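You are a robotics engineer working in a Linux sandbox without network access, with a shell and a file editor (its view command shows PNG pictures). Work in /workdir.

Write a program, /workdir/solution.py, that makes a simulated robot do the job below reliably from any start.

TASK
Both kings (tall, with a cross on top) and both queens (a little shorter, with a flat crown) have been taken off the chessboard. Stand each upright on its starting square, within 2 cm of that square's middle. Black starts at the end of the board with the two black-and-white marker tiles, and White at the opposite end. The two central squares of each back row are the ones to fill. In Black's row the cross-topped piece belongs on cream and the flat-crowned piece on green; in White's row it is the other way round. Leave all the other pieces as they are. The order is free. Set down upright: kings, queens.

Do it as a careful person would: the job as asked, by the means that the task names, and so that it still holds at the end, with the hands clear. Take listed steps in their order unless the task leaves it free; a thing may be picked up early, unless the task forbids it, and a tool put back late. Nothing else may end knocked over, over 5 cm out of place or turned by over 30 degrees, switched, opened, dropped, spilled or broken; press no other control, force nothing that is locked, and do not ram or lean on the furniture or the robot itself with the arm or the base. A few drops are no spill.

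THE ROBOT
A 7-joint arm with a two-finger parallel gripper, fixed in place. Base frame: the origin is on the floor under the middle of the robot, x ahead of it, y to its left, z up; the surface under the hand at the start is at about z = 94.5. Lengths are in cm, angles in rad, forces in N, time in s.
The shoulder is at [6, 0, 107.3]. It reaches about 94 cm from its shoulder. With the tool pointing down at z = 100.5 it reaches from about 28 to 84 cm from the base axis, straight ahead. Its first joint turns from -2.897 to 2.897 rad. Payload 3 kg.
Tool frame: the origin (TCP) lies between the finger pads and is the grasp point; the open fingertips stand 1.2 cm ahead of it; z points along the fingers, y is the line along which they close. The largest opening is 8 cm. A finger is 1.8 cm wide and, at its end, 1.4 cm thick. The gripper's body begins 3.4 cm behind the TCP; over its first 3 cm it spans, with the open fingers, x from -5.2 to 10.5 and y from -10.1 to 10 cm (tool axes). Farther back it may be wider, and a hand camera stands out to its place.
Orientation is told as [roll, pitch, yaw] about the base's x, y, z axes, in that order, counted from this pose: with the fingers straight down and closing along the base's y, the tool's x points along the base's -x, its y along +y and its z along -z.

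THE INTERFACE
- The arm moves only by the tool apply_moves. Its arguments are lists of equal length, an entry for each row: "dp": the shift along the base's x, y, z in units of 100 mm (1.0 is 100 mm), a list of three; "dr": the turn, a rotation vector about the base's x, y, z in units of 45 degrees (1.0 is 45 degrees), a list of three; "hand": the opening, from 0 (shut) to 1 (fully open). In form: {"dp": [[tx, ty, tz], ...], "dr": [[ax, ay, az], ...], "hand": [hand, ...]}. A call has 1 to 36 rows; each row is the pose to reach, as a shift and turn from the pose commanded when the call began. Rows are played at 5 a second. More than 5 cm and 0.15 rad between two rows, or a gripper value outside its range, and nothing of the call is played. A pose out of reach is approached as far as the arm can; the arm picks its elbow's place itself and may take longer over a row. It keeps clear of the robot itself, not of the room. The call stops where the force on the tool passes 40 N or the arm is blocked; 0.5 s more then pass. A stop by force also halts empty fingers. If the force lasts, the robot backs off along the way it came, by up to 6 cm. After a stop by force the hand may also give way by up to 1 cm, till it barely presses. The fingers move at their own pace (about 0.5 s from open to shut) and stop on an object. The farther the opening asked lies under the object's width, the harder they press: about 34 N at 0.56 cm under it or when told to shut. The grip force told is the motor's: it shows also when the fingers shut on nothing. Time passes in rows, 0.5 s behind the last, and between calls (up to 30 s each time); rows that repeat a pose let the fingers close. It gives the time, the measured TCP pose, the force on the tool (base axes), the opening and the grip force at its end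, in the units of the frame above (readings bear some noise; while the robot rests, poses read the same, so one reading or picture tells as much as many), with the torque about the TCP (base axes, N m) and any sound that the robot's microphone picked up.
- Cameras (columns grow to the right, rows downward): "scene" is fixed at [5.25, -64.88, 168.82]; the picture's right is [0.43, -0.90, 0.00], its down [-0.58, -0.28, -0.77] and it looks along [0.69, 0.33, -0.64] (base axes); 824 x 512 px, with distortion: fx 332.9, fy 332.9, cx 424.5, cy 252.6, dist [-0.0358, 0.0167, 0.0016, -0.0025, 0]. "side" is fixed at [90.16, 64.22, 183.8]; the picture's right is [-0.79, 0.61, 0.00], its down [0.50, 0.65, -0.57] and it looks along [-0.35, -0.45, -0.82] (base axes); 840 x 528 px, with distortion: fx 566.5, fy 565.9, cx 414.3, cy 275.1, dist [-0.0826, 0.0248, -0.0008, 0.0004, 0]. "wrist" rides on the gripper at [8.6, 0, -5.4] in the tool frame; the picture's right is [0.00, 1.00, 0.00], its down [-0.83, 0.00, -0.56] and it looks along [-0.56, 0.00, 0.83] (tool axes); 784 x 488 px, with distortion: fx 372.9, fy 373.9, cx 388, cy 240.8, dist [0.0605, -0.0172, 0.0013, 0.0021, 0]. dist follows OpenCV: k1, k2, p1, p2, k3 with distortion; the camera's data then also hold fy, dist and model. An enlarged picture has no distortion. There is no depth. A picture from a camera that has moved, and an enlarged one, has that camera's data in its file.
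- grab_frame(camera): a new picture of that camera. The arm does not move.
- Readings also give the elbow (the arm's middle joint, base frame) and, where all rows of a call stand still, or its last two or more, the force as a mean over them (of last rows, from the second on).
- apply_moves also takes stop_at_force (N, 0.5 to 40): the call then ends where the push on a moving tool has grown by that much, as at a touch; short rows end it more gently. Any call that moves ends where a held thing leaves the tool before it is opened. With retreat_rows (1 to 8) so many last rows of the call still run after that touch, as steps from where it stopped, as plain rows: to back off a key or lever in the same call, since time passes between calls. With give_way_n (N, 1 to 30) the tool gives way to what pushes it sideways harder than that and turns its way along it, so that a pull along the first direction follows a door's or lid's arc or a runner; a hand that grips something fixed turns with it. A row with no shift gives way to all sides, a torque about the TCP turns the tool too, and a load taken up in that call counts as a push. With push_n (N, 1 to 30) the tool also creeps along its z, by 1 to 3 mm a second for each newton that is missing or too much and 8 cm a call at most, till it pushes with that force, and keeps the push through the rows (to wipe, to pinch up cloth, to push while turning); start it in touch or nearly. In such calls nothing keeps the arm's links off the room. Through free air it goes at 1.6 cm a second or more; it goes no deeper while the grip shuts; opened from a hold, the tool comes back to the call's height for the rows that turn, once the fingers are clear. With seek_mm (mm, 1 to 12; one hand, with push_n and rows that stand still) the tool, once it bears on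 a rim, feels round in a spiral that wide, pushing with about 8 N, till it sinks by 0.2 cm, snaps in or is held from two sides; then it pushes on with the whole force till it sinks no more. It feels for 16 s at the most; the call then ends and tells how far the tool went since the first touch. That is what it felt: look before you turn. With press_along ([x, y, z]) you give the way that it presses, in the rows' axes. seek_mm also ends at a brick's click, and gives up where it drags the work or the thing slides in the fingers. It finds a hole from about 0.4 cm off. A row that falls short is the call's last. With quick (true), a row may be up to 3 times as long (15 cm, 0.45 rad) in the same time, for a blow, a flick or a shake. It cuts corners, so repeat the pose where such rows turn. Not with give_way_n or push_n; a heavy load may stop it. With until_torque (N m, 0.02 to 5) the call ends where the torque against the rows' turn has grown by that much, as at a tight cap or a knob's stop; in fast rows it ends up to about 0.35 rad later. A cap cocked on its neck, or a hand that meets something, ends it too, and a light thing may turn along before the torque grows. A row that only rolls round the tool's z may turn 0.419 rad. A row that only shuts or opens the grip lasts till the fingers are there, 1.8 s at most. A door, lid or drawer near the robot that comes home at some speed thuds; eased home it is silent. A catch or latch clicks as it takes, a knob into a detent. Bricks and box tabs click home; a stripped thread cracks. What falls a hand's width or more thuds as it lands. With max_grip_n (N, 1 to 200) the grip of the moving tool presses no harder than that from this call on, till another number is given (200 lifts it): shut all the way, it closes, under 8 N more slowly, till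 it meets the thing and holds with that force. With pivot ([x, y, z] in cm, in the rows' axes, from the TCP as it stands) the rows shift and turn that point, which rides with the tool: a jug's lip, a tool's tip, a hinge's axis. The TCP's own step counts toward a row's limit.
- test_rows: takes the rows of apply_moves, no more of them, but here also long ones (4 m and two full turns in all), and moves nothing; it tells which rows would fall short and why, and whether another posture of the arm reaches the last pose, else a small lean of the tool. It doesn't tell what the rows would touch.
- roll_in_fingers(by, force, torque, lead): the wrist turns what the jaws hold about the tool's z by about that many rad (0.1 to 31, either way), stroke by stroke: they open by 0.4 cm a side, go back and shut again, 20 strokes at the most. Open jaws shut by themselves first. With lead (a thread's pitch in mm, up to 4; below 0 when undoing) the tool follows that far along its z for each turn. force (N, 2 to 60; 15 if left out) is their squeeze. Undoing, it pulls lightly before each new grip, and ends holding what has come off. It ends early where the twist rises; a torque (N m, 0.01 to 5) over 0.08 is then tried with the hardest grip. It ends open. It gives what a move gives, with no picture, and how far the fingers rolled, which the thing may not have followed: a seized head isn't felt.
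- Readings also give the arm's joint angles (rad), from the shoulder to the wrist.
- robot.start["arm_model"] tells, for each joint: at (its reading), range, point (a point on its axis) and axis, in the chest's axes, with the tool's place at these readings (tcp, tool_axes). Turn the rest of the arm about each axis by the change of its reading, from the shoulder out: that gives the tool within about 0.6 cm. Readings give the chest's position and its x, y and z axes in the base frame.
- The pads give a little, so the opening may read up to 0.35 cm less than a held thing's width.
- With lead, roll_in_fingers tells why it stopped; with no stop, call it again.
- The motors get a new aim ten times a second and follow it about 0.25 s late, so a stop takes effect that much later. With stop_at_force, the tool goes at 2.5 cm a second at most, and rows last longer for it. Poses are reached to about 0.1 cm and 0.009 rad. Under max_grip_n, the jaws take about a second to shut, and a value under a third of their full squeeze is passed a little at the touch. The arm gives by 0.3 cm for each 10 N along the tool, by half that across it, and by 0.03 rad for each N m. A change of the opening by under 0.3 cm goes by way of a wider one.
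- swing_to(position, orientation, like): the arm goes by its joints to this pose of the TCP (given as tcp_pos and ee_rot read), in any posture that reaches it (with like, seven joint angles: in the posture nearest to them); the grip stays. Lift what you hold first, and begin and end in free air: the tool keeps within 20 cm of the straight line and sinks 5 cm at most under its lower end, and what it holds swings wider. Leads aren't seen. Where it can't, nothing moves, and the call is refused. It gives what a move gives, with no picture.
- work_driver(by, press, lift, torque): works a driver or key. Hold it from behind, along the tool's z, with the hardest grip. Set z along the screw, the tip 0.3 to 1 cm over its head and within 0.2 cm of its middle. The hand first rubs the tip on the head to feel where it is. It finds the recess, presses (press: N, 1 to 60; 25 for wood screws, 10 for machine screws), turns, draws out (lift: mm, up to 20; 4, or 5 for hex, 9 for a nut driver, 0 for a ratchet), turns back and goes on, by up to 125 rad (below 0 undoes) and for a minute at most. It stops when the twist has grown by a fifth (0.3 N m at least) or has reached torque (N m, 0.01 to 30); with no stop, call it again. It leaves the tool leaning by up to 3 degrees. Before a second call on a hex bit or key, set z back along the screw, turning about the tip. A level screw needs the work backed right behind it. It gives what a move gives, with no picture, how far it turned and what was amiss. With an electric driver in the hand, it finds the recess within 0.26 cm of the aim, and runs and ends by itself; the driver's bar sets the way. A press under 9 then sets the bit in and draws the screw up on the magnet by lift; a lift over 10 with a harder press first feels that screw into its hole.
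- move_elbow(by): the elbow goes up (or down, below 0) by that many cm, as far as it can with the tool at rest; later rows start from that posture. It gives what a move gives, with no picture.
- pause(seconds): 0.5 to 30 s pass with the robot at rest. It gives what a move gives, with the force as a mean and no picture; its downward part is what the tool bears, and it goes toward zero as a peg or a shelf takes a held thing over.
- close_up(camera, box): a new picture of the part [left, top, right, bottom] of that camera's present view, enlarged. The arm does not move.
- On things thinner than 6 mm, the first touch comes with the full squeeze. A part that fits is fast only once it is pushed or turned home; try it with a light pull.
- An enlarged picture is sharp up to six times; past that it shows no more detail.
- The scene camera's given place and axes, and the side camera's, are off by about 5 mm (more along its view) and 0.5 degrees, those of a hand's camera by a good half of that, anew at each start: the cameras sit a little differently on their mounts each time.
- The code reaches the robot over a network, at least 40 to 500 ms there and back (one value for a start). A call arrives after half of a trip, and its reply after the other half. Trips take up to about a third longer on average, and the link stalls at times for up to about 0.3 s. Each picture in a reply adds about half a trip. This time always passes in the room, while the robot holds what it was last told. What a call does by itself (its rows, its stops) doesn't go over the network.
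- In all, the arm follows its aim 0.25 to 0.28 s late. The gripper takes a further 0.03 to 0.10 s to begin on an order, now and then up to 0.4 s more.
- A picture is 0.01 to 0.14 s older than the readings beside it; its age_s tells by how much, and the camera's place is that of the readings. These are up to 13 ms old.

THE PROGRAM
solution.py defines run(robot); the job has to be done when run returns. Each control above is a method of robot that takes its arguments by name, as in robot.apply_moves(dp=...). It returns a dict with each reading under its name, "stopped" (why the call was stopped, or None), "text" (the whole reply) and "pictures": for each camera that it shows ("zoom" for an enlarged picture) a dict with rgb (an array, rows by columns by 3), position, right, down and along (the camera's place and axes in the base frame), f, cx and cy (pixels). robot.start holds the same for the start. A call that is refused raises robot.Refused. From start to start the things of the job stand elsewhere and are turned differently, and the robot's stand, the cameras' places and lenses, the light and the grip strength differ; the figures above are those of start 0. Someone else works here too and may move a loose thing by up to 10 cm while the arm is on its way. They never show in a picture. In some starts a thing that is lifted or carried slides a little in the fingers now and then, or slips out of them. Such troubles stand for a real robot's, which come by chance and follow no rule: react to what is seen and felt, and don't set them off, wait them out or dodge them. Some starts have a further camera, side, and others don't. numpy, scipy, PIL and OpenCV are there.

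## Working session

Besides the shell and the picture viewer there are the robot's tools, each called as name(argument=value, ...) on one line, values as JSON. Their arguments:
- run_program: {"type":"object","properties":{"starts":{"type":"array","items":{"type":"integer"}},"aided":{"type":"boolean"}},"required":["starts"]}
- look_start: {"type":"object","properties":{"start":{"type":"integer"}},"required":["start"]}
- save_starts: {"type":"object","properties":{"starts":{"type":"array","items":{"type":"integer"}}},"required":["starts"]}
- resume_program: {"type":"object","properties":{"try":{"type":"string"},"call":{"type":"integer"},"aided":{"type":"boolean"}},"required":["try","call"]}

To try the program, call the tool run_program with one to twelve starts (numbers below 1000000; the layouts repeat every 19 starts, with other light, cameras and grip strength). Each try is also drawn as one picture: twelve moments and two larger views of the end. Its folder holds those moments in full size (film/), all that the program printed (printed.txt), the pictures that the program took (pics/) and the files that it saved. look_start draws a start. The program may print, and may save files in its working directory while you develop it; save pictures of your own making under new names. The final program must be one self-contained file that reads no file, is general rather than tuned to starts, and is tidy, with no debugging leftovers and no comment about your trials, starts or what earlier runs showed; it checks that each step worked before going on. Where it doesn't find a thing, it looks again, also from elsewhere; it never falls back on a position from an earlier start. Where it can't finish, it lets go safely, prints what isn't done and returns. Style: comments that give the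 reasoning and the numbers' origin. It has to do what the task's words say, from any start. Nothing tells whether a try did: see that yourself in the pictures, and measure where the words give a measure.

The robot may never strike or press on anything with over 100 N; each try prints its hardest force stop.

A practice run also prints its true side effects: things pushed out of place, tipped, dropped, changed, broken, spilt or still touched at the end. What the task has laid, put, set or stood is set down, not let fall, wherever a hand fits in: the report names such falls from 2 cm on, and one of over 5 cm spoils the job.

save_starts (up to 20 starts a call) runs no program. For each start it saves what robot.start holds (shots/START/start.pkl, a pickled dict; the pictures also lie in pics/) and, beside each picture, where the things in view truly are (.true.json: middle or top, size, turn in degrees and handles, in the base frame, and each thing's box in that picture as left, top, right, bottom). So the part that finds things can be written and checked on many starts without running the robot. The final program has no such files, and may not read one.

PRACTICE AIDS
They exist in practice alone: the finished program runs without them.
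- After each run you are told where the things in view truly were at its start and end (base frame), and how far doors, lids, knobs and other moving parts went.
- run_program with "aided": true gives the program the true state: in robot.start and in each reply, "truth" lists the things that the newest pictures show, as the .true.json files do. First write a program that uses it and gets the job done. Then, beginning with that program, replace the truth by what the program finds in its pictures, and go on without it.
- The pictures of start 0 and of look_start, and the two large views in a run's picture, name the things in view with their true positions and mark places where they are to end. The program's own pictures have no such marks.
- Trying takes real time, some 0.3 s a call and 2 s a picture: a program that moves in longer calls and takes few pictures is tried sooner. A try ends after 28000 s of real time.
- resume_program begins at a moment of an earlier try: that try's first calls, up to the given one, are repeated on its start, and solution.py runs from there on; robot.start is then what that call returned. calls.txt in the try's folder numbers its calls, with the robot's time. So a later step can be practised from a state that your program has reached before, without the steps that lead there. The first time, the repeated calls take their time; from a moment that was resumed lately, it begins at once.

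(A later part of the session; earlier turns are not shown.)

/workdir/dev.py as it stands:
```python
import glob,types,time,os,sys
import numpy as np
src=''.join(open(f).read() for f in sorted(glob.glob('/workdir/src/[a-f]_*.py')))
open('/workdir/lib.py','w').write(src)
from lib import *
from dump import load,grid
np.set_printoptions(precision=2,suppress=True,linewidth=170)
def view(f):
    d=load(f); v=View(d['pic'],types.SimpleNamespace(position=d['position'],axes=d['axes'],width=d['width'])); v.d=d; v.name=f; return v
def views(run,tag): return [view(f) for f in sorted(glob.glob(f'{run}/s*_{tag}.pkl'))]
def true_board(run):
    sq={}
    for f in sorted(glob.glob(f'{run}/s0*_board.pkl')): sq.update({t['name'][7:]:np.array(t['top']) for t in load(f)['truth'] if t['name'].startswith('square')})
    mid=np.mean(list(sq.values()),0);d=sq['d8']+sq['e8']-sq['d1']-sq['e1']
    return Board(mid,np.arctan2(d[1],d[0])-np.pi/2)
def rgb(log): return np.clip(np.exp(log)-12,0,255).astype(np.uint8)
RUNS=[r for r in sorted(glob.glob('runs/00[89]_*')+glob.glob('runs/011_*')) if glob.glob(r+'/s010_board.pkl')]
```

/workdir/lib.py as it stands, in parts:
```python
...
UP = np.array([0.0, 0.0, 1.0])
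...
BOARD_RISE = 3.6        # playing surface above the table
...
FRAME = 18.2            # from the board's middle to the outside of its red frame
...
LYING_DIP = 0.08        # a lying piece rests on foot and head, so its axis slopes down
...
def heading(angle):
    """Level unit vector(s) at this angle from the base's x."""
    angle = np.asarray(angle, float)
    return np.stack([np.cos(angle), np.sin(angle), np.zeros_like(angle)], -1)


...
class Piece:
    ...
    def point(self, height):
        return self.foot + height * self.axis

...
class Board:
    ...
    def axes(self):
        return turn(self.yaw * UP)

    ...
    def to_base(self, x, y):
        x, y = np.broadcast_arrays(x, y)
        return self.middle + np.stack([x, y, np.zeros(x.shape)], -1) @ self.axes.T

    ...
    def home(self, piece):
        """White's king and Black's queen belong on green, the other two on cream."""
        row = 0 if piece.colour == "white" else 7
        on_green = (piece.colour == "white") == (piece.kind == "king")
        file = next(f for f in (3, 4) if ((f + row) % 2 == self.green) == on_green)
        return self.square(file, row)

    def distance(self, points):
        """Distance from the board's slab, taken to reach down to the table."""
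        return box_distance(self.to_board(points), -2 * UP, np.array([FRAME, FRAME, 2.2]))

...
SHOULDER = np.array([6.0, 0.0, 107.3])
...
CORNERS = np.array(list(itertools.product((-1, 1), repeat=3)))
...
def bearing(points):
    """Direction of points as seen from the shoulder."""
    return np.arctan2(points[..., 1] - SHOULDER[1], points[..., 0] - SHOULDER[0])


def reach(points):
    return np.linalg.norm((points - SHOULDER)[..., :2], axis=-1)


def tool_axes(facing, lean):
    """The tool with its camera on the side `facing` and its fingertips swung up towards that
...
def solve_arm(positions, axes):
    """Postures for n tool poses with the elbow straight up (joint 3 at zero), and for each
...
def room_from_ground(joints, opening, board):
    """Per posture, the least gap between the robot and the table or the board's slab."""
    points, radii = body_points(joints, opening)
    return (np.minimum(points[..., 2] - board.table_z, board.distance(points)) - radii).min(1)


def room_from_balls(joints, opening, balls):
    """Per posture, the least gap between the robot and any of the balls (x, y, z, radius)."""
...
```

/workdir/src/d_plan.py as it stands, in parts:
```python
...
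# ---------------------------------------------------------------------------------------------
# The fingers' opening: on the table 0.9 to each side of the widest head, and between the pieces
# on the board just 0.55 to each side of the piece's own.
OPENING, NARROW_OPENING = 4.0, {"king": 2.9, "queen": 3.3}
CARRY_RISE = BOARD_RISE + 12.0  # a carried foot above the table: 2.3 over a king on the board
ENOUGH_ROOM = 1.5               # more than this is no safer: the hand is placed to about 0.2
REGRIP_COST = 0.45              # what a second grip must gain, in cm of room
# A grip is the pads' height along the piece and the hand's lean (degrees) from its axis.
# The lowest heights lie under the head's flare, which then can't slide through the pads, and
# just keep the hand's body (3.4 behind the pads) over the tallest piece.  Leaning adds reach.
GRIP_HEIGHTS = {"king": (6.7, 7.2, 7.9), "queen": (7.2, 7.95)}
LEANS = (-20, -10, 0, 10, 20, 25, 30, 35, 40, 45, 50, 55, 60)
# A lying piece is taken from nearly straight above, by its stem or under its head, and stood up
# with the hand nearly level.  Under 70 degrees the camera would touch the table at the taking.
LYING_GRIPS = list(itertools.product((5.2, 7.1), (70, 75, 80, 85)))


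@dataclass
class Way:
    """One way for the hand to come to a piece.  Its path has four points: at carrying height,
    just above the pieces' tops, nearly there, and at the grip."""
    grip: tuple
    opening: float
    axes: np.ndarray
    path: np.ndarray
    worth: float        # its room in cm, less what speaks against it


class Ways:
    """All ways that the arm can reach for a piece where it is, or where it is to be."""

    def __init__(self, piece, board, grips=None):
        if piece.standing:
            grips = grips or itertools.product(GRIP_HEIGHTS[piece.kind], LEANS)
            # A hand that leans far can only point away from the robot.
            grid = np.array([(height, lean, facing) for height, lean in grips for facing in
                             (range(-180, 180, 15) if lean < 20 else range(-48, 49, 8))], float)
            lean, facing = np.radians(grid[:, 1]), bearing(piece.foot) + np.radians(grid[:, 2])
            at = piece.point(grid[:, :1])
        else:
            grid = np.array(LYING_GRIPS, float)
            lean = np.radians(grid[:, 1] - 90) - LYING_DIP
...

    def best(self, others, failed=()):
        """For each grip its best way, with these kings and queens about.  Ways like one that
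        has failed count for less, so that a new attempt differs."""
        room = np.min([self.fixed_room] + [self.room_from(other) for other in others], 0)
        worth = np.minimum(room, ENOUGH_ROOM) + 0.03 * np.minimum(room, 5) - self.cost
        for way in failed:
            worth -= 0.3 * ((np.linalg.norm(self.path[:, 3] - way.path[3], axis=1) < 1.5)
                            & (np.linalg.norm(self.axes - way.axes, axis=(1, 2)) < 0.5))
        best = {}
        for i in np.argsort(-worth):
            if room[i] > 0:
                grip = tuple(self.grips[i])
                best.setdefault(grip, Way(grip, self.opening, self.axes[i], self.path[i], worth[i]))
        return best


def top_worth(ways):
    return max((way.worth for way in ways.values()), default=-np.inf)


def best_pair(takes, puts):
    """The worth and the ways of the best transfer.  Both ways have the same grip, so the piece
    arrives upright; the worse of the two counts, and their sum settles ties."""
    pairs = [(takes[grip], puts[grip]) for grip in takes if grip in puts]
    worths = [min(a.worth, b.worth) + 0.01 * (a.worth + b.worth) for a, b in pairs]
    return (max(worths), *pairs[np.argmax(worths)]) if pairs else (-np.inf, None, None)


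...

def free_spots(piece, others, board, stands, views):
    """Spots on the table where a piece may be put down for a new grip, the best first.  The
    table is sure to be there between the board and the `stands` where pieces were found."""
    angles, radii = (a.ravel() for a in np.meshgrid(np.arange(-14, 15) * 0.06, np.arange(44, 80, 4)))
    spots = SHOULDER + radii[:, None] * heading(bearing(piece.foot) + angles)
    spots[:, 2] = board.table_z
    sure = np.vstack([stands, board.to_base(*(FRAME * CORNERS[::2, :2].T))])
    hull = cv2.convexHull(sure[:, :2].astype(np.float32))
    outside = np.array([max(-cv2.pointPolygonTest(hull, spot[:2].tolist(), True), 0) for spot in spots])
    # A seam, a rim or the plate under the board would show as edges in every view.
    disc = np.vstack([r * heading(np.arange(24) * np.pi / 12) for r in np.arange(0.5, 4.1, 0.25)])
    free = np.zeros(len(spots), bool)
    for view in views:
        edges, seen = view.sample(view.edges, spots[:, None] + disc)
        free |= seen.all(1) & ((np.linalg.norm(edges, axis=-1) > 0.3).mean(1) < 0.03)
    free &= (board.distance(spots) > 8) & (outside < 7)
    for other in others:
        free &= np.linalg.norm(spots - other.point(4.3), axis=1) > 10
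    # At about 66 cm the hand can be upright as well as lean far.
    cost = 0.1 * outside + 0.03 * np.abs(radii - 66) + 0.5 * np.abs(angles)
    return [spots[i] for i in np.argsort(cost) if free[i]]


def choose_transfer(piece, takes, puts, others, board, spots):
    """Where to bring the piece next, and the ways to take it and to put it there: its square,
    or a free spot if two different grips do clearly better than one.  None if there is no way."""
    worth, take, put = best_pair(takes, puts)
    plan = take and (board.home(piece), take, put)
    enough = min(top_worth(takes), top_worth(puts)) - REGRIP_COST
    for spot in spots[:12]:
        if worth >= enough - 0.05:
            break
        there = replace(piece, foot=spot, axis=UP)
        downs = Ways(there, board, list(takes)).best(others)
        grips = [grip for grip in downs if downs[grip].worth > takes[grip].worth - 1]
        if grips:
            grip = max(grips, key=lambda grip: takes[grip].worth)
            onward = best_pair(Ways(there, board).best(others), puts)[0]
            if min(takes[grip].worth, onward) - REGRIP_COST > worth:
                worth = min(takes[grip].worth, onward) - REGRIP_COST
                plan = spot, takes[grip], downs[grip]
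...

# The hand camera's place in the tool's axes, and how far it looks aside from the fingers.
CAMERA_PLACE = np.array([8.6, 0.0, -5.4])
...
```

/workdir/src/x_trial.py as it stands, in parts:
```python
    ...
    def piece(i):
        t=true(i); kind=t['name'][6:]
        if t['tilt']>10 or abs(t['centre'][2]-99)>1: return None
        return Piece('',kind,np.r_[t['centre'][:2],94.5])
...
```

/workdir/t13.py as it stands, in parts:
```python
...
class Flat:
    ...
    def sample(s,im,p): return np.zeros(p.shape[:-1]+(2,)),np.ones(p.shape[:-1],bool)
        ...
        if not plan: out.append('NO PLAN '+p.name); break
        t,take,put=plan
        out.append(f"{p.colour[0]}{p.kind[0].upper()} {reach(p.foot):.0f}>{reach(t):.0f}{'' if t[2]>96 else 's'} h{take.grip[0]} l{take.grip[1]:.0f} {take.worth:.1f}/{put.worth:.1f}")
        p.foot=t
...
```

```bash
cd /workdir && mkdir -p bak/c4 && cp src/*.py bak/c4/ && cat edit.py && python3 - <<'EOF'
import re
s=open('src/d_plan.py').read()
head_old=s[s.index("# The fingers' opening"):s.index("    def best(self, others, failed=()):")]
head_new='''# The fingers' opening: on the table 0.9 to each side of the widest head, and between the pieces
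# on the board just 0.55 to each side of the piece's own.
OPENING, NARROW_OPENING = 4.0, {"king": 2.9, "queen": 3.3}
CARRY_RISE = BOARD_RISE + 12.0  # a carried foot above the table: 2.3 over a king on the board
HOP_RISE = 1.5                  # the same for a hop, a short move over bare table
ENOUGH_ROOM = 1.5               # more than this is no safer: the hand is placed to about 0.2
REGRIP_COST = 0.3               # what a second grip must gain, in cm of room
# A grip is the pads' height along the piece and the hand's lean (degrees) from its axis.  At the
# lowest heights the pads hold the collar, the head's flare rests on their upper edge, and the
# hand's body (3.4 behind them) just clears the tallest piece.
GRIP_HEIGHTS = {"king": (6.7, 7.2, 7.9), "queen": (6.8, 7.2, 7.95)}
# Leaning adds reach, but the pads' edge then slopes and the head can slide off it.  So a piece
# is carried to the board upright where that can be done, if need be after a hop.
LEANS = (-20, -10, 0, 10, 20, 25, 30, 35, 40, 45, 50, 55, 60)
LEAN_COST = 0.6
# A lying piece is taken by its stem or under its head and stood up with the hand nearly level.
# Between -50 and 70 degrees the hand would touch the table at the taking.  The last grips
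# can't stand it up, but reach farther, for a hop; past 115 the hand would touch its foot.
RAISING_GRIPS = [*itertools.product((5.2, 7.1), (70, 75, 80, 85)), (7.1, -50)]
LYING_GRIPS = RAISING_GRIPS + [(5.2, 95), (5.2, 115), (5.2, -90), (5.2, -60)]


@dataclass
class Way:
    """One way for the hand to come to a piece.  Its path has four points: at carrying height,
    just above the pieces' tops, nearly there, and at the grip."""
    grip: tuple
    opening: float
    axes: np.ndarray
    path: np.ndarray
    worth: float        # its room in cm, less what speaks against it

    def shifted(self, by):
        return replace(self, path=self.path + by)


def hand_poses(piece, board, grips):
    """For the grips on this piece from all sides: the grips, the sides that the camera faces,
    the hand's leans from the vertical, and the places of the pads."""
    if piece.standing:
        grips = grips or itertools.product(GRIP_HEIGHTS[piece.kind], LEANS)
        # A hand that leans far can only point away from the robot.
        grid = np.array([(height, lean, side) for height, lean in grips for side in
                         (range(-180, 180, 15) if lean < 20 else range(-48, 49, 8))], float)
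        return (grid[:, :2], bearing(piece.foot) + np.radians(grid[:, 2]), np.radians(grid[:, 1]),
                piece.point(grid[:, :1]))
    grid = np.array(grips or LYING_GRIPS, float)
    side = np.sign(grid[:, 1])      # 1 where the camera is over the head, -1 over the foot
    at = piece.point(grid[:, :1])
    at[:, 2] = board.table_z + 1.75     # leaves the fingertips 0.3 over the table
    return (grid, np.arctan2(side * piece.axis[1], side * piece.axis[0]),
            np.radians(grid[:, 1]) - side * (np.pi / 2 + LYING_DIP), at)


class Ways:
    """All ways that the arm can reach for a piece where it is, or where it is to be.  With `hop`
    they also have to carry it by that shift and leave it there."""

    def __init__(self, piece, board, grips=None, hop=None):
        grips, facing, lean, at = hand_poses(piece, board, grips)
        # Between the pieces on the board the way is straight up.  On the table a leaning hand
        # also draws back as it rises, since the arm reaches less far up there.
        on_board = board.distance(piece.foot) < 0
        back = heading(facing) * np.sin(lean)[:, None] * (0 if on_board else 8)
        self.opening = NARROW_OPENING[piece.kind] if on_board else OPENING
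        top = np.c_[at[:, :2], board.table_z + CARRY_RISE + grips[:, 0]]
        path = np.stack([top - back, at + 5.5 * UP - 0.4 * back, at + HOP_RISE * UP, at], 1)
        if hop is not None:
            between = path[:, 2:3] + np.linspace(0, 1, 6)[1:-1, None] * hop
            path = np.concatenate([path, between, path[:, ::-1] + hop], 1)
        axes, self.stops = tool_axes(facing, lean), path.shape[1]
        joints, found = solve_arm(path, np.repeat(axes, self.stops, 0))
        keep = found.reshape(-1, self.stops).all(1)
        self.grips, self.axes, self.path = grips[keep], axes[keep], path[keep, :4]
        self.feet = (path - at[:, None] + piece.foot)[keep]
        joints = joints.reshape(-1, self.stops, 7)[keep]
        self.joints = joints.reshape(-1, 7)
        self.fixed_room = self.least(np.minimum(
            room_from_ground(self.joints, self.opening, board) + (0 if piece.standing else 1),
            room_from_balls(self.joints, self.opening, board.balls())))
        # What speaks against a way, in cm of room: a leaning hand, a high grip, a stretched
        # elbow, and a wrist turned far from the middle of its range.
        self.cost = (0.6 * np.abs(lean[keep]) + LEAN_COST * on_board * (lean[keep] != 0)
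                     + 1.5 * np.maximum(self.grips[:, 0] - GRIP_HEIGHTS[piece.kind][0], 0)
                     + np.maximum(0.8 - joints[:, :, 3].min(1), 0)
                     + 0.04 * np.abs(joints[:, 3, 6] + 0.8))
        self.rooms = {}

    def least(self, gaps):
        """For each way, the least of the gaps at its stops."""
        return gaps.reshape(-1, self.stops).min(1)

    def room_from(self, other):
        """Each way's least gap from another king or queen."""
        key = (other.kind, *other.foot, *other.axis)
        if key not in self.rooms:
            balls = other.balls()
            gaps = self.least(room_from_balls(self.joints, self.opening, balls))
            # The held piece's foot travels the path too.  It is 1.6 wide, but needs 1 less of
            # room than the hand, since neighbours on the board stand as close as that.
            feet = np.concatenate([self.feet, (self.feet[:, 1:] + self.feet[:, :-1]) / 2], 1)
            passing = np.linalg.norm(feet[:, :, None] + 0.6 * UP - balls[:, :3], axis=-1)
            self.rooms[key] = np.minimum(gaps, (passing - balls[:, 3]).min((1, 2)) - 0.6)
        return self.rooms[key]

'''
s=s.replace(head_old,head_new)
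old=s[s.index("def free_spots("):s.index("# The hand camera's place in the tool's axes")]
new='''def free_spots(piece, others, board, stands, views):
    """Spots on the table where a piece may be put down for a new grip, each with whether it can
    hop there.  One for each distance from the robot; hops and near spots come first."""
    middle = piece.point(4.3) * [1, 1, 0] + board.table_z * UP
    radii = np.arange(24, 100, 4)[:, None]
    spots = SHOULDER + radii[..., None] * heading(bearing(middle) + np.arange(-12, 13) * 4 / radii)
    spots[..., 2] = board.table_z
    # A thing, a seam or the plate under the board would show as edges in every view.
    disc = np.vstack([r * heading(np.arange(24) * np.pi / 12) for r in np.arange(0.5, 4.1, 0.25)])
    bare = np.zeros(spots.shape[:2], bool)
    for view in views:
        edges, seen = view.sample(view.edges, spots.reshape(-1, 1, 3) + disc)
        smooth = (np.linalg.norm(edges, axis=-1) > 0.3).mean(1) < 0.03
        bare |= (seen.all(1) & smooth).reshape(bare.shape)

    def near(places, distance):
        offsets = spots[..., None, :2] - np.reshape(places, (-1, 3))[:, :2]
        return (np.linalg.norm(offsets, axis=-1) < distance).any(-1)

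    # Near where pieces have been, the edges were their own; those that are there now are known.
    taken = [other.point(4.3) for other in others]
    blocked = spots[~(bare | near([middle, *stands], 8)) | near(taken, 4)]
    ways = middle + np.linspace(0, 1, 12)[:, None] * (spots - middle)[..., None, :]
    hop = np.array([(np.linalg.norm(ring[..., None, :] - blocked, axis=-1) > 2.9).all((1, 2))
                    for ring in ways]) & (board.distance(ways).min(-1) > 3)
    # The table is sure to be there between the board and the `stands` where pieces were found.
    sure = np.vstack([middle, *stands, *board.to_base(*(FRAME * CORNERS[::2, :2].T))])
    hull = cv2.convexHull(sure[:, :2].astype(np.float32))
    outside = np.array([[max(-cv2.pointPolygonTest(hull, spot[:2].tolist(), True), 0)
                         for spot in ring] for ring in spots])
    free = (bare & (outside < 7) & (board.distance(spots) > 8) & ~near(taken, 10) & ~near(middle, 5)
            & (radii >= 36) & (radii <= 72))        # there an upright hand reaches with ease
    cost = np.where(free, 0.1 * outside + 0.02 * np.linalg.norm(spots - middle, axis=-1) - hop, np.inf)
    best = [at for at in enumerate(cost.argmin(1)) if free[at]]
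    return [(spots[at], hop[at]) for at in sorted(best, key=lambda at: cost[at])]


def favourites(ways):
    return sorted(ways, key=lambda grip: -ways[grip].worth)[:13]


def regrips(piece, takes, puts, others, board, spots):
    """Transfers to the spots, for a new grip there: the worth of each with what follows it, the
    piece as it will rest, and the ways to take it and to put it (None for a hop)."""
    for spot, hop in spots:
        there = replace(piece, foot=spot, axis=UP)
        onward = best_pair(Ways(there, board, favourites(puts)).best(others), puts)[0]
        if hop and piece.standing:
            hops = Ways(piece, board, favourites(takes), spot - piece.foot).best(others)
            worth, take, _ = best_pair(hops, hops)
            yield min(worth, onward), there, take, None
        worth, take, put = best_pair(takes, Ways(there, board, favourites(takes)).best(others))
        yield min(worth, onward) - LEAN_COST / 2, there, take, put
    # Last, a lying piece may hop as it lies, to where the hand can stand it up.
    for spot, hop in spots:
        if hop and not piece.standing:
            there = replace(piece, foot=piece.foot + (spot - piece.point(4.3)) * [1, 1, 0])
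            hops = Ways(piece, board, None, there.foot - piece.foot).best(others)
            worth, take, _ = best_pair(hops, hops)
            onward = top_worth(Ways(there, board, RAISING_GRIPS).best(others))
            yield min(worth, onward) - 10, there, take, None


def choose_transfer(piece, takes, puts, others, board, spots):
    """The piece as it is to rest next, with the ways to take it and to put it there: on its
    square, or on a spot if two grips do clearly better than one.  None if there is no way."""
    if not takes or not puts:
        return None
    worth, take, put = best_pair(takes, puts)
    plan = take and (replace(piece, foot=board.home(piece), axis=UP), take, put)
    enough = min(top_worth(takes), top_worth(puts)) - REGRIP_COST - 0.1
    options = regrips(piece, takes, puts, others, board, spots)
    while worth < enough and (option := next(options, None)):
        if option[0] - REGRIP_COST > worth:
            worth, plan = option[0] - REGRIP_COST, option[1:]
    return plan


'''
s=s.replace(old,new)
open('src/d_plan.py','w').write(s)

s=open('t13.py').read()
s=s.replace('''        t,take,put=plan
        out.append(f"{p.colour[0]}{p.kind[0].upper()} {reach(p.foot):.0f}>{reach(t):.0f}{'' if t[2]>96 else 's'} h{take.grip[0]} l{take.grip[1]:.0f} {take.worth:.1f}/{put.worth:.1f}")''','''        g,take,put=plan; t=g.foot
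        out.append(f"{p.colour[0]}{p.kind[0].upper()} {reach(p.foot):.0f}>{reach(t):.0f}{'' if t[2]>96 else 's' if put else 'hop%.0f'%np.linalg.norm(t-p.foot)} h{take.grip[0]} l{take.grip[1]:.0f} {take.worth:.1f}/{(put or take).worth:.1f}")''')
open('t13.py','w').write(s)
EOF
python3 dev.py && (python3 t13.py 0 1 2 3 4 5 6 7 8 9 > /tmp/a.txt 2>&1 & python3 t13.py 10 11 12 13 14 15 16 17 18 > /tmp/b.txt 2>&1; wait); cat /tmp/a.txt /tmp/b.txt
```

```text
def sub(path, old, new):
    path='/workdir/src/'+path if not path.startswith('/') else path
    s=open(path).read(); assert s.count(old)==1,(path,old,s.count(old)); open(path,'w').write(s.replace(old,new))
0 12s wQ 48>60 h6.8 l0 1.6/1.5 | wK 38>63 h6.7 l0 1.6/1.5 | bK 59>78 h6.7 l-10 1.5/-0.5 | bQ 80>72hop9 h6.8 l-20 1.4/1.4 | bQ 72>75 h6.8 l10 1.5/0.8
1 20s wQ 28>36hop9 h6.8 l10 1.5/1.5 | wQ 36>53 h6.8 l0 1.6/1.5 | wK 62>56 h6.7 l0 1.6/1.5 | bK 90>68hop23 h6.7 l40 0.6/0.6 | bK 68>72 h6.7 l0 1.6/0.6 | bQ 73>70 h6.8 l0 1.6/1.3
2 12s wQ 58>43 h6.8 l0 1.6/1.5 | wK 57>46 h6.7 l0 1.6/1.5 | bQ 87>72hop15 h6.8 l25 1.3/1.3 | bQ 72>58 h6.8 l0 1.6/1.5 | bK 94>72hop22 h6.7 l55 0.7/0.7 | bK 72>61 h6.7 l0 1.6/0.5
3 12s wQ 33>45 h6.8 l0 1.6/1.5 | bK 70>65 h6.7 l0 1.6/0.6 | wK 60>49 h6.7 l0 1.6/1.5 | bQ 64>62 h6.8 l0 1.6/1.3
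4 9s wQ 33>64 h6.8 l0 1.6/1.5 | bK 84>77 h6.7 l-20 1.2/-0.5 | wK 38>68 h6.7 l0 1.6/1.5 | bQ 88>72hop16 h6.8 l30 1.2/1.2 | bQ 72>73 h6.8 l0 1.6/1.2
5 10s wQ 37>62 h6.8 l0 1.6/1.5 | wK 41>66 h6.7 l0 1.6/1.5 | bK 82>77 h6.7 l20 1.3/-0.7 | bQ 83>72hop12 h6.8 l20 1.3/1.3 | bQ 72>74 h6.8 l0 1.6/1.2
6 20s wQ 49>53 h6.8 l0 1.6/1.5 | bK 80>68hop12 h6.7 l20 1.3/1.3 | wK 77>60hop17 h6.7 l-10 1.4/1.4 | wK 60>57 h6.7 l0 1.6/1.5 | bQ 86>72hop19 h6.8 l25 1.2/1.2 | bQ 72>64 h6.8 l0 1.6/1.5 | bK 68>67 h6.7 l0 1.6/0.5
7 17s wQ 25>44hop21 h6.8 l-20 1.3/1.3 | wQ 44>52 h6.8 l0 1.6/1.5 | wK 35>55 h6.7 l0 1.6/1.5 | bK 91>68hop23 h6.7 l40 0.6/0.6 | bK 68>72 h6.7 l0 1.6/0.6 | bQ 69>69 h6.8 l0 1.6/1.3
8 20s wQ 52>53 h6.8 l0 1.6/1.5 | wK 70>57 h6.7 l0 1.6/1.5 | bQ 89>44s h6.8 l35 1.1/1.2 | bQ 44>66 h6.8 l0 1.6/1.5 | bK 82>72hop10 h6.7 l-20 1.4/1.4 | bK 72>70 h6.7 l0 1.6/0.3
9 12s wQ 53>46 h6.8 l0 1.5/1.5 | bQ 47>61 h6.8 l0 1.6/1.5 | wK 50>50 h6.7 l0 1.6/1.5 | bK 86>72hop14 h6.7 l25 1.3/1.3 | bK 72>63 h6.7 l0 1.6/0.5
10 12s wQ 43>47 h6.8 l0 1.6/1.5 | wK 56>50 h6.7 l0 1.6/1.5 | bQ 73>61 h6.8 l0 1.6/1.5 | bK 69>64 h6.7 l0 1.6/0.5
11 12s wQ 48>67 h6.8 l0 1.6/1.5 | bK 72>83 h6.7 l25 0.4/-0.8 | bQ 76>79 h6.8 l20 1.4/0.1 | wK 78>72hop6 h6.7 l-10 1.5/1.5 | wK 72>71 h6.7 l0 1.6/1.5
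12 12s wQ 32>53 h6.8 l0 1.6/1.5 | wK 52>57 h6.7 l0 1.6/1.5 | bK 86>72hop14 h6.7 l30 1.2/1.2 | bK 72>73 h6.7 l0 1.6/0.6 | bQ 69>70 h6.8 l0 1.6/1.3
13 11s wK 69>74 h6.7 l10 1.5/0.8 | wQ 46>71 h6.8 l0 1.6/1.3 | bK 92>72hop21 h6.7 l55 0.9/0.9 | bK 72>87 h7.2 l40 0.4/-1.7 | bQ 48>84 h6.8 l30 1.3/-0.4
14 17s wQ 36>48 h6.8 l0 1.6/1.5 | wK 63>52 h6.7 l0 1.6/1.5 | bQ 85>68s h6.8 l25 1.2/1.3 | bQ 68>62 h6.8 l0 1.6/1.5 | bK 76>72hop6 h6.7 l-10 1.5/1.5 | bK 72>65 h6.7 l0 1.6/0.4
15 11s bK 71>69 h6.7 l0 1.6/0.6 | bQ 67>73 h6.8 l0 1.5/1.2 | wQ 88>72hop19 h6.8 l35 1.1/1.1 | wQ 72>79 h6.8 l20 1.3/0.3 | wK 70>75 h6.7 l10 1.5/0.7
16 13s wQ 43>42 h6.8 l0 1.6/1.5 | wK 56>46 h6.7 l0 1.6/1.5 | bK 62>60 h6.7 l0 1.6/0.6 | bQ 74>68hop6 h6.8 l-10 1.5/1.5 | bQ 68>58 h6.8 l0 1.6/1.3
17 14s wQ 44>51 h6.8 l0 1.6/1.5 | wK 52>55 h6.7 l0 1.6/1.5 | bQ 80>72hop8 h6.8 l-20 1.4/1.4 | bQ 72>65 h6.8 l0 1.6/1.5 | bK 84>72hop12 h6.7 l-20 1.4/1.4 | bK 72>68 h6.7 l0 1.6/0.3
18 10s wQ 36>63 h6.8 l0 1.6/1.5 | wK 64>66 h6.7 l0 1.6/1.5 | bK 85>82 h6.7 l-20 1.3/-0.6 | bQ 90>72hop18 h6.8 l35 1.2/1.2 | bQ 72>79 h6.8 l20 1.4/0.1
```

```bash
cd /workdir && wc -l src/*.py && cat build.sh && cat src/a_head.py src/b_geom.py
```

```text
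   45 src/a_head.py
  248 src/b_geom.py
   55 src/c_v_view.py
  148 src/c_w_board.py
  173 src/c_x_piece.py
  262 src/d_plan.py
  108 src/e_arm.py
  298 src/f_job.py
   66 src/spy.py
   22 src/x_grip.py
    6 src/x_look.py
   25 src/x_probe.py
   54 src/x_trial.py
   54 src/x_trial1.py
 1564 total
#!/bin/bash
cd /workdir
if [ "$1" = final ]; then cat src/[a-f]_*.py > solution.py; else cat src/[a-f]_*.py src/spy.py $2 > solution.py; fi
python3 -c "import ast;ast.parse(open('solution.py').read())" && wc -l solution.py
"""Stand both kings and both queens on their starting squares.

The hand camera finds the board and the loose pieces, a model of the whole arm picks grips and
an order that touch nothing else, and every piece is looked at before it is taken, while it is
held and after it is let go.  Lengths are in cm, in the base frame; angles are in rad unless a
name or a comment says degrees.
"""
import functools
import itertools
from dataclasses import dataclass, field, replace

import cv2
import numpy as np
from scipy.optimize import least_squares
from scipy.spatial.transform import Rotation

UP = np.array([0.0, 0.0, 1.0])

# ---------------------------------------------------------------------------------------------
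# The chess set (sizes measured in close pictures)
# ---------------------------------------------------------------------------------------------
TABLE_Z = 94.5          # from the robot's description; the board's measured height refines it
BOARD_RISE = 3.6        # playing surface above the table
SQUARE = 3.92           # pitch of the squares
FRAME = 18.2            # from the board's middle to the outside of its red frame

# Turned outlines as (height, radius).  The king's cross counts as its upright bar only.
PROFILE = {
    "king": np.array([(0, 1.5), (0.2, 1.6), (0.4, 1.56), (0.45, 1.42), (0.7, 1.4), (0.76, 1.17),
                      (2, 0.87), (3.5, 0.59), (5, 0.49), (6, 0.54), (6.25, 0.77), (6.38, 0.86),
                      (6.55, 0.77), (6.75, 0.6), (7.3, 0.78), (7.72, 0.9), (8.1, 0.73),
                      (8.4, 0.22), (9.6, 0.2)]),
    "queen": np.array([(0, 1.5), (0.2, 1.6), (0.4, 1.56), (0.45, 1.42), (0.7, 1.4), (0.76, 1.17),
                       (2, 0.84), (3.5, 0.54), (5, 0.44), (6.3, 0.48), (6.7, 0.67), (6.82, 0.73),
                       (6.95, 0.7), (7.1, 0.66), (7.52, 0.84), (8.3, 1.11), (8.45, 1.06),
                       (8.6, 0.8)]),
}
# Balls (height, radius) that wrap a piece, for keeping clear of it.  "other" wraps any of the
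# smaller pieces: the bishop is the tallest (7.9), and no head but a knight's is over 2 wide.
WRAP = {
    "king": [(0.6, 1.65), (2.2, 1.1), (3.6, 0.9), (5, 0.9), (6.4, 1.0), (7.7, 1.0), (9.05, 0.75)],
    "queen": [(0.6, 1.65), (2.2, 1.1), (3.6, 0.9), (5, 0.9), (6.4, 0.9), (7.9, 1.25)],
    "other": [(0.6, 1.55), (2.6, 1.3), (4.2, 1.2), (5.6, 1.2), (6.8, 1.15)],
}
LYING_DIP = 0.08        # a lying piece rests on foot and head, so its axis slopes down


def unit(v):
    return v / np.maximum(np.linalg.norm(v, axis=-1, keepdims=True), 1e-9)


def heading(angle):
    """Level unit vector(s) at this angle from the base's x."""
    angle = np.asarray(angle, float)
    return np.stack([np.cos(angle), np.sin(angle), np.zeros_like(angle)], -1)


def turn(rotvec):
    return Rotation.from_rotvec(rotvec).as_matrix()


def box_distance(points, middle, half):
    """Distance of points from an axis-parallel box, negative inside."""
    out = np.abs(points - middle) - half
    return np.linalg.norm(np.maximum(out, 0), axis=-1) + np.minimum(out.max(-1), 0)


@dataclass(eq=False)
class Piece:
    colour: str
    kind: str
    foot: np.ndarray = None                                  # middle of its underside
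    axis: np.ndarray = field(default_factory=UP.copy)        # from the foot to the top
    score: float = 0.0                                       # how well pictures bear it out

    @property
    def name(self):
        return f"{self.colour} {self.kind}"

    @property
    def standing(self):
        return self.axis[2] > 0.9

    def point(self, height):
        return self.foot + height * self.axis

    def overlaps(self, other):
        """Whether both are one and the same: two middles can't be nearer than a foot is wide."""
        return np.linalg.norm((self.point(4) - other.point(4))[:2]) < 2.5

    def balls(self):
        return np.array([(*self.point(h), r) for h, r in WRAP[self.kind]])


@dataclass(eq=False)
class Board:
    """Its y axis runs from White's end to Black's, its x axis along the rows."""
    middle: np.ndarray
    yaw: float
    green: int = 0          # (file + row) % 2 of the green squares, both counted from 0
    empty: frozenset = frozenset()      # squares that were seen to be bare

    @property
    def axes(self):
        return turn(self.yaw * UP)

    @property
    def table_z(self):
        return self.middle[2] - BOARD_RISE

    def to_base(self, x, y):
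        x, y = np.broadcast_arrays(x, y)
        return self.middle + np.stack([x, y, np.zeros(x.shape)], -1) @ self.axes.T

    def to_board(self, points):
        return (points - self.middle) @ self.axes

    def square(self, file, row):
        return self.to_base((file - 3.5) * SQUARE, (row - 3.5) * SQUARE)

    def home(self, piece):
        """White's king and Black's queen belong on green, the other two on cream."""
        row = 0 if piece.colour == "white" else 7
        on_green = (piece.colour == "white") == (piece.kind == "king")
        file = next(f for f in (3, 4) if ((f + row) % 2 == self.green) == on_green)
        return self.square(file, row)

    def distance(self, points):
        """Distance from the board's slab, taken to reach down to the table."""
        return box_distance(self.to_board(points), -2 * UP, np.array([FRAME, FRAME, 2.2]))

    def balls(self):
        """The other pieces: every square counts as taken unless it was seen bare."""
        free = self.empty | {(3, 0), (4, 0), (3, 7), (4, 7)}
        return np.vstack([Piece("", "other", self.square(*at)).balls()
                          for at in itertools.product(range(8), repeat=2) if at not in free])


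# ---------------------------------------------------------------------------------------------
# The arm's shape and reach
# ---------------------------------------------------------------------------------------------
SHOULDER = np.array([6.0, 0.0, 107.3])
TOOL_DOWN = np.diag([-1.0, 1.0, -1.0])      # the tool's axes when its orientation reads zero
# Per joint: offset, length, twist (modified Denavit-Hartenberg), then the sign and the zero of
# its reading.  They reproduce the points and axes in robot.start["arm_model"].
LINKS = [(0, 0, 0, 1, 0), (0, 0, -np.pi / 2, 1, 0), (0, 31.6, np.pi / 2, 1, 0),
         (8.25, 0, np.pi / 2, -1, 0), (-8.25, 38.4, -np.pi / 2, 1, 0),
         (0, 0, np.pi / 2, -1, np.pi), (8.8, 20.7, np.pi / 2, 1, np.pi)]
# The joints' ranges, less about 0.15 because the arm's own posture strays from the planned one.
# The shoulder leans back only as far as near grips need; the elbow ends where the arm is straight.
JOINT_MIN = np.array([-2.7, -1.0, -2.7, 0.47, -2.7, -0.42, -3.5])
JOINT_MAX = np.array([2.7, 1.6, 2.7, 2.88, 2.7, 2.97, 1.9])
# Balls (link, x, y, z, radius) around the links from the upper arm to the wrist, and boxes
# (middle, half size; tool axes) around the hand, fitted to the robot's outline in pictures.
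ARM_BALLS = np.array([
    (1, 0, -13, 0, 6), (1, 0, -18, 0, 6), (2, 0, 0, -10, 6), (2, 2, 1.5, -6, 5.8),
    (2, 5, 3.5, -3, 5.8), (2, 8.25, 6, 0, 5.6), (2, 8.25, 2, 0, 5.6), (3, 0, 0, 2, 5.6),
    (3, 0, 0, 6, 5.6), (3, -4, 3, 3.5, 5.8), (3, -8.25, 6.5, 1, 5.8), (3, -8.25, 11, 0, 6),
    (4, 0, 0, -22, 6), (4, 0, 4, -18, 5.2), (4, 0, 2.5, -13, 5.2), (4, 0, 7.5, -13, 4),
    (4, 0, 4, -6.5, 5.2), (4, 0, 8.5, -7, 4), (4, 0, 8, 0, 5), (4, 0, 4, 0, 5.4),
    (5, 0, 0, 1, 5.2), (5, 4.4, 0, 0, 5.2), (5, 8.8, 3.5, 0, 5), (5, 8.8, -1.5, 0, 5),
    (6, 0, 0, -13.2, 4.8), (6, 0, -6.4, -12.2, 3.4)])
HAND_BOXES = np.array([
    [(0, 0, -5), (2.2, 10.2, 1.6)], [(0, 0, -8.7), (3.2, 10.4, 2.3)],       # body
    [(-3.6, 0, -5.9), (1.6, 1.6, 2.5)],                                     # block on its back
    [(8.8, 0, -5.9), (2.0, 1.6, 2.1)], [(5.5, 0, -8), (2.5, 0.7, 3)]])      # camera and bracket
ARM_DOUBT = 0.5         # the links' places are less sure than the hand's
CORNERS = np.array(list(itertools.product((-1, 1), repeat=3)))


def hand_boxes(opening):
    """The hand's boxes with those of both pads and both fingers."""
    y = opening / 2
    fingers = [box for s in (-1, 1) for box in ([(0, s * (y + 0.7), 0.2), (0.9, 0.7, 1.0)],
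                                                [(0, s * (y + 1.6), -2.1), (1.05, 1.0, 1.3)])]
    return np.concatenate([HAND_BOXES, fingers])


def link_frames(joints):
    """The seven links' frames (n, 7, 4, 4) for n postures; the last one is the tool's."""
    joints = np.atleast_2d(joints)
    frame = np.tile(np.eye(4), (len(joints), 1, 1))
    frame[:, :3, 3] = SHOULDER
    frames = []
    for (offset, length, twist, sign, zero), reading in zip(LINKS, joints.T):
        c, s = np.cos(sign * reading + zero), np.sin(sign * reading + zero)
        ct, st = np.cos(twist), np.sin(twist)
        step = np.zeros_like(frame)
        step[:, 0, 0], step[:, 0, 1] = c, -s
        step[:, 1, 0], step[:, 1, 1] = s * ct, c * ct
        step[:, 2, 0], step[:, 2, 1] = s * st, c * st
        step[:, 1:3, 2] = -st, ct
        step[:, :, 3] = offset, -length * st, length * ct, 1
        frame = frame @ step
        frames.append(frame)
    return np.stack(frames, 1)


def bearing(points):
    """Direction of points as seen from the shoulder."""
    return np.arctan2(points[..., 1] - SHOULDER[1], points[..., 0] - SHOULDER[0])


def reach(points):
    return np.linalg.norm((points - SHOULDER)[..., :2], axis=-1)


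def tool_axes(facing, lean):
    """The tool with its camera on the side `facing` and its fingertips swung up towards that
    side by `lean`.  The fingers always close along a level line, so they don't twist a piece."""
    facing, lean = np.broadcast_arrays(np.asarray(facing, float), np.asarray(lean, float))
    c, s = np.cos(lean)[..., None], np.sin(lean)[..., None]
    x, z = c * heading(facing) + s * UP, s * heading(facing) - c * UP
    return np.stack([x, np.cross(z, x), z], -1)


def solve_arm(positions, axes):
    """Postures for n tool poses with the elbow straight up (joint 3 at zero), and for each
    whether it exists.  Damped least squares, begun from a half-stretched arm."""
    positions, axes = np.reshape(positions, (-1, 3)), np.reshape(axes, (-1, 3, 3))
    joints = np.tile([0.0, 0.3, 0, 1.5, 0, 1.2, 0], (len(positions), 1))
    joints[:, 0] = bearing(positions)
    roll = joints[:, 0] - np.arctan2(axes[:, 1, 1], axes[:, 0, 1]) + np.pi / 2
    low = (JOINT_MIN[6] + JOINT_MAX[6]) / 2 - np.pi
    joints[:, 6] = (roll - low) % (2 * np.pi) + low
    signs = np.array([link[3] for link in LINKS]) * [1, 1, 0, 1, 1, 1, 1]
    found = np.zeros(len(joints), bool)
    for _ in range(40):
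        left = np.flatnonzero(~found)
        if not len(left):
            break
        frames = link_frames(joints[left])
        tcp, spin = frames[:, 6, :3, 3], frames[:, :, :3, 2] * signs[:, None]
        twist = Rotation.from_matrix(axes[left] @ frames[:, 6, :3, :3].transpose(0, 2, 1))
        # 30 cm of shift weigh as much as one radian.
        error = np.hstack([(positions[left] - tcp) / 30, twist.as_rotvec()])
        found[left] = np.linalg.norm(error, axis=1) < 0.001
        slope = np.concatenate([np.cross(spin, tcp[:, None] - frames[:, :, :3, 3]) / 30, spin], 2)
        normal = slope.transpose(0, 2, 1) @ slope + 2e-4 * np.eye(6)
        step = (slope @ np.linalg.solve(normal, error[..., None]))[..., 0]
        step *= np.minimum(1, 0.3 / (np.abs(step).max(1, keepdims=True) + 1e-9))
        joints[left] = np.clip(joints[left] + step, JOINT_MIN, JOINT_MAX)
    return joints, found & (joints[:, 1] >= farthest_back(joints[:, 0]))


def farthest_back(first_joint):
    """How far the shoulder may lean back.  A mast stands behind the robot on its left, so the
    elbow has less room when the arm points to the front right."""
    return np.where((first_joint > -1.4) & (first_joint < -0.45), -0.82, JOINT_MIN[1])


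def arm_centres(frames):
    links = frames[:, ARM_BALLS[:, 0].astype(int)]
    return (links[..., :3, :3] @ ARM_BALLS[:, 1:4, None])[..., 0] + links[..., :3, 3]


def body_points(joints, opening):
    """Per posture, points on the hand and in the arm, and how far the robot reaches round each."""
    frames, boxes = link_frames(joints), hand_boxes(opening)
    # Points along each box's long (y) edges, since an edge may meet the board between corners.
    edges = np.vstack([CORNERS * [1, t, 1] for t in (1, 0.6, 0.2)])
    local = (boxes[:, None, 0] + boxes[:, None, 1] * edges).reshape(-1, 3)
    hand = local @ frames[:, 6, :3, :3].transpose(0, 2, 1) + frames[:, 6, None, :3, 3]
    return (np.concatenate([hand, arm_centres(frames)], 1),
            np.r_[np.zeros(len(local)), ARM_BALLS[:, 4] + ARM_DOUBT])


def lowest(joints):
    """Per posture, the height above the table of the robot's lowest part.  Within 30 cm of the
    shoulder there is only the upper arm, which can't get much higher and isn't counted."""
    points, radii = body_points(joints, 8.0)
    near = np.linalg.norm(points - SHOULDER, axis=-1) < 30
    return np.where(near & (radii > 0), np.inf, points[..., 2] - radii).min(1) - TABLE_Z


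def room_from_ground(joints, opening, board):
    """Per posture, the least gap between the robot and the table or the board's slab."""
    points, radii = body_points(joints, opening)
    return (np.minimum(points[..., 2] - board.table_z, board.distance(points)) - radii).min(1)


def room_from_balls(joints, opening, balls):
    """Per posture, the least gap between the robot and any of the balls (x, y, z, radius)."""
    frames = link_frames(joints)
    if not len(balls):
        return np.full(len(frames), np.inf)
    local = (balls[:, :3] - frames[:, 6, None, :3, 3]) @ frames[:, 6, :3, :3]
    hand = np.min([box_distance(local, *box) for box in hand_boxes(opening)], 0)
    centres = arm_centres(frames)
    squares = ((centres ** 2).sum(-1)[..., None] + (balls[:, :3] ** 2).sum(-1)
               - 2 * centres @ balls[:, :3].T)
    arm = (np.sqrt(np.maximum(squares, 0)) - ARM_BALLS[:, 4, None]).min(1)
    return (np.minimum(hand, arm - ARM_DOUBT) - balls[:, 3]).min(1)
```

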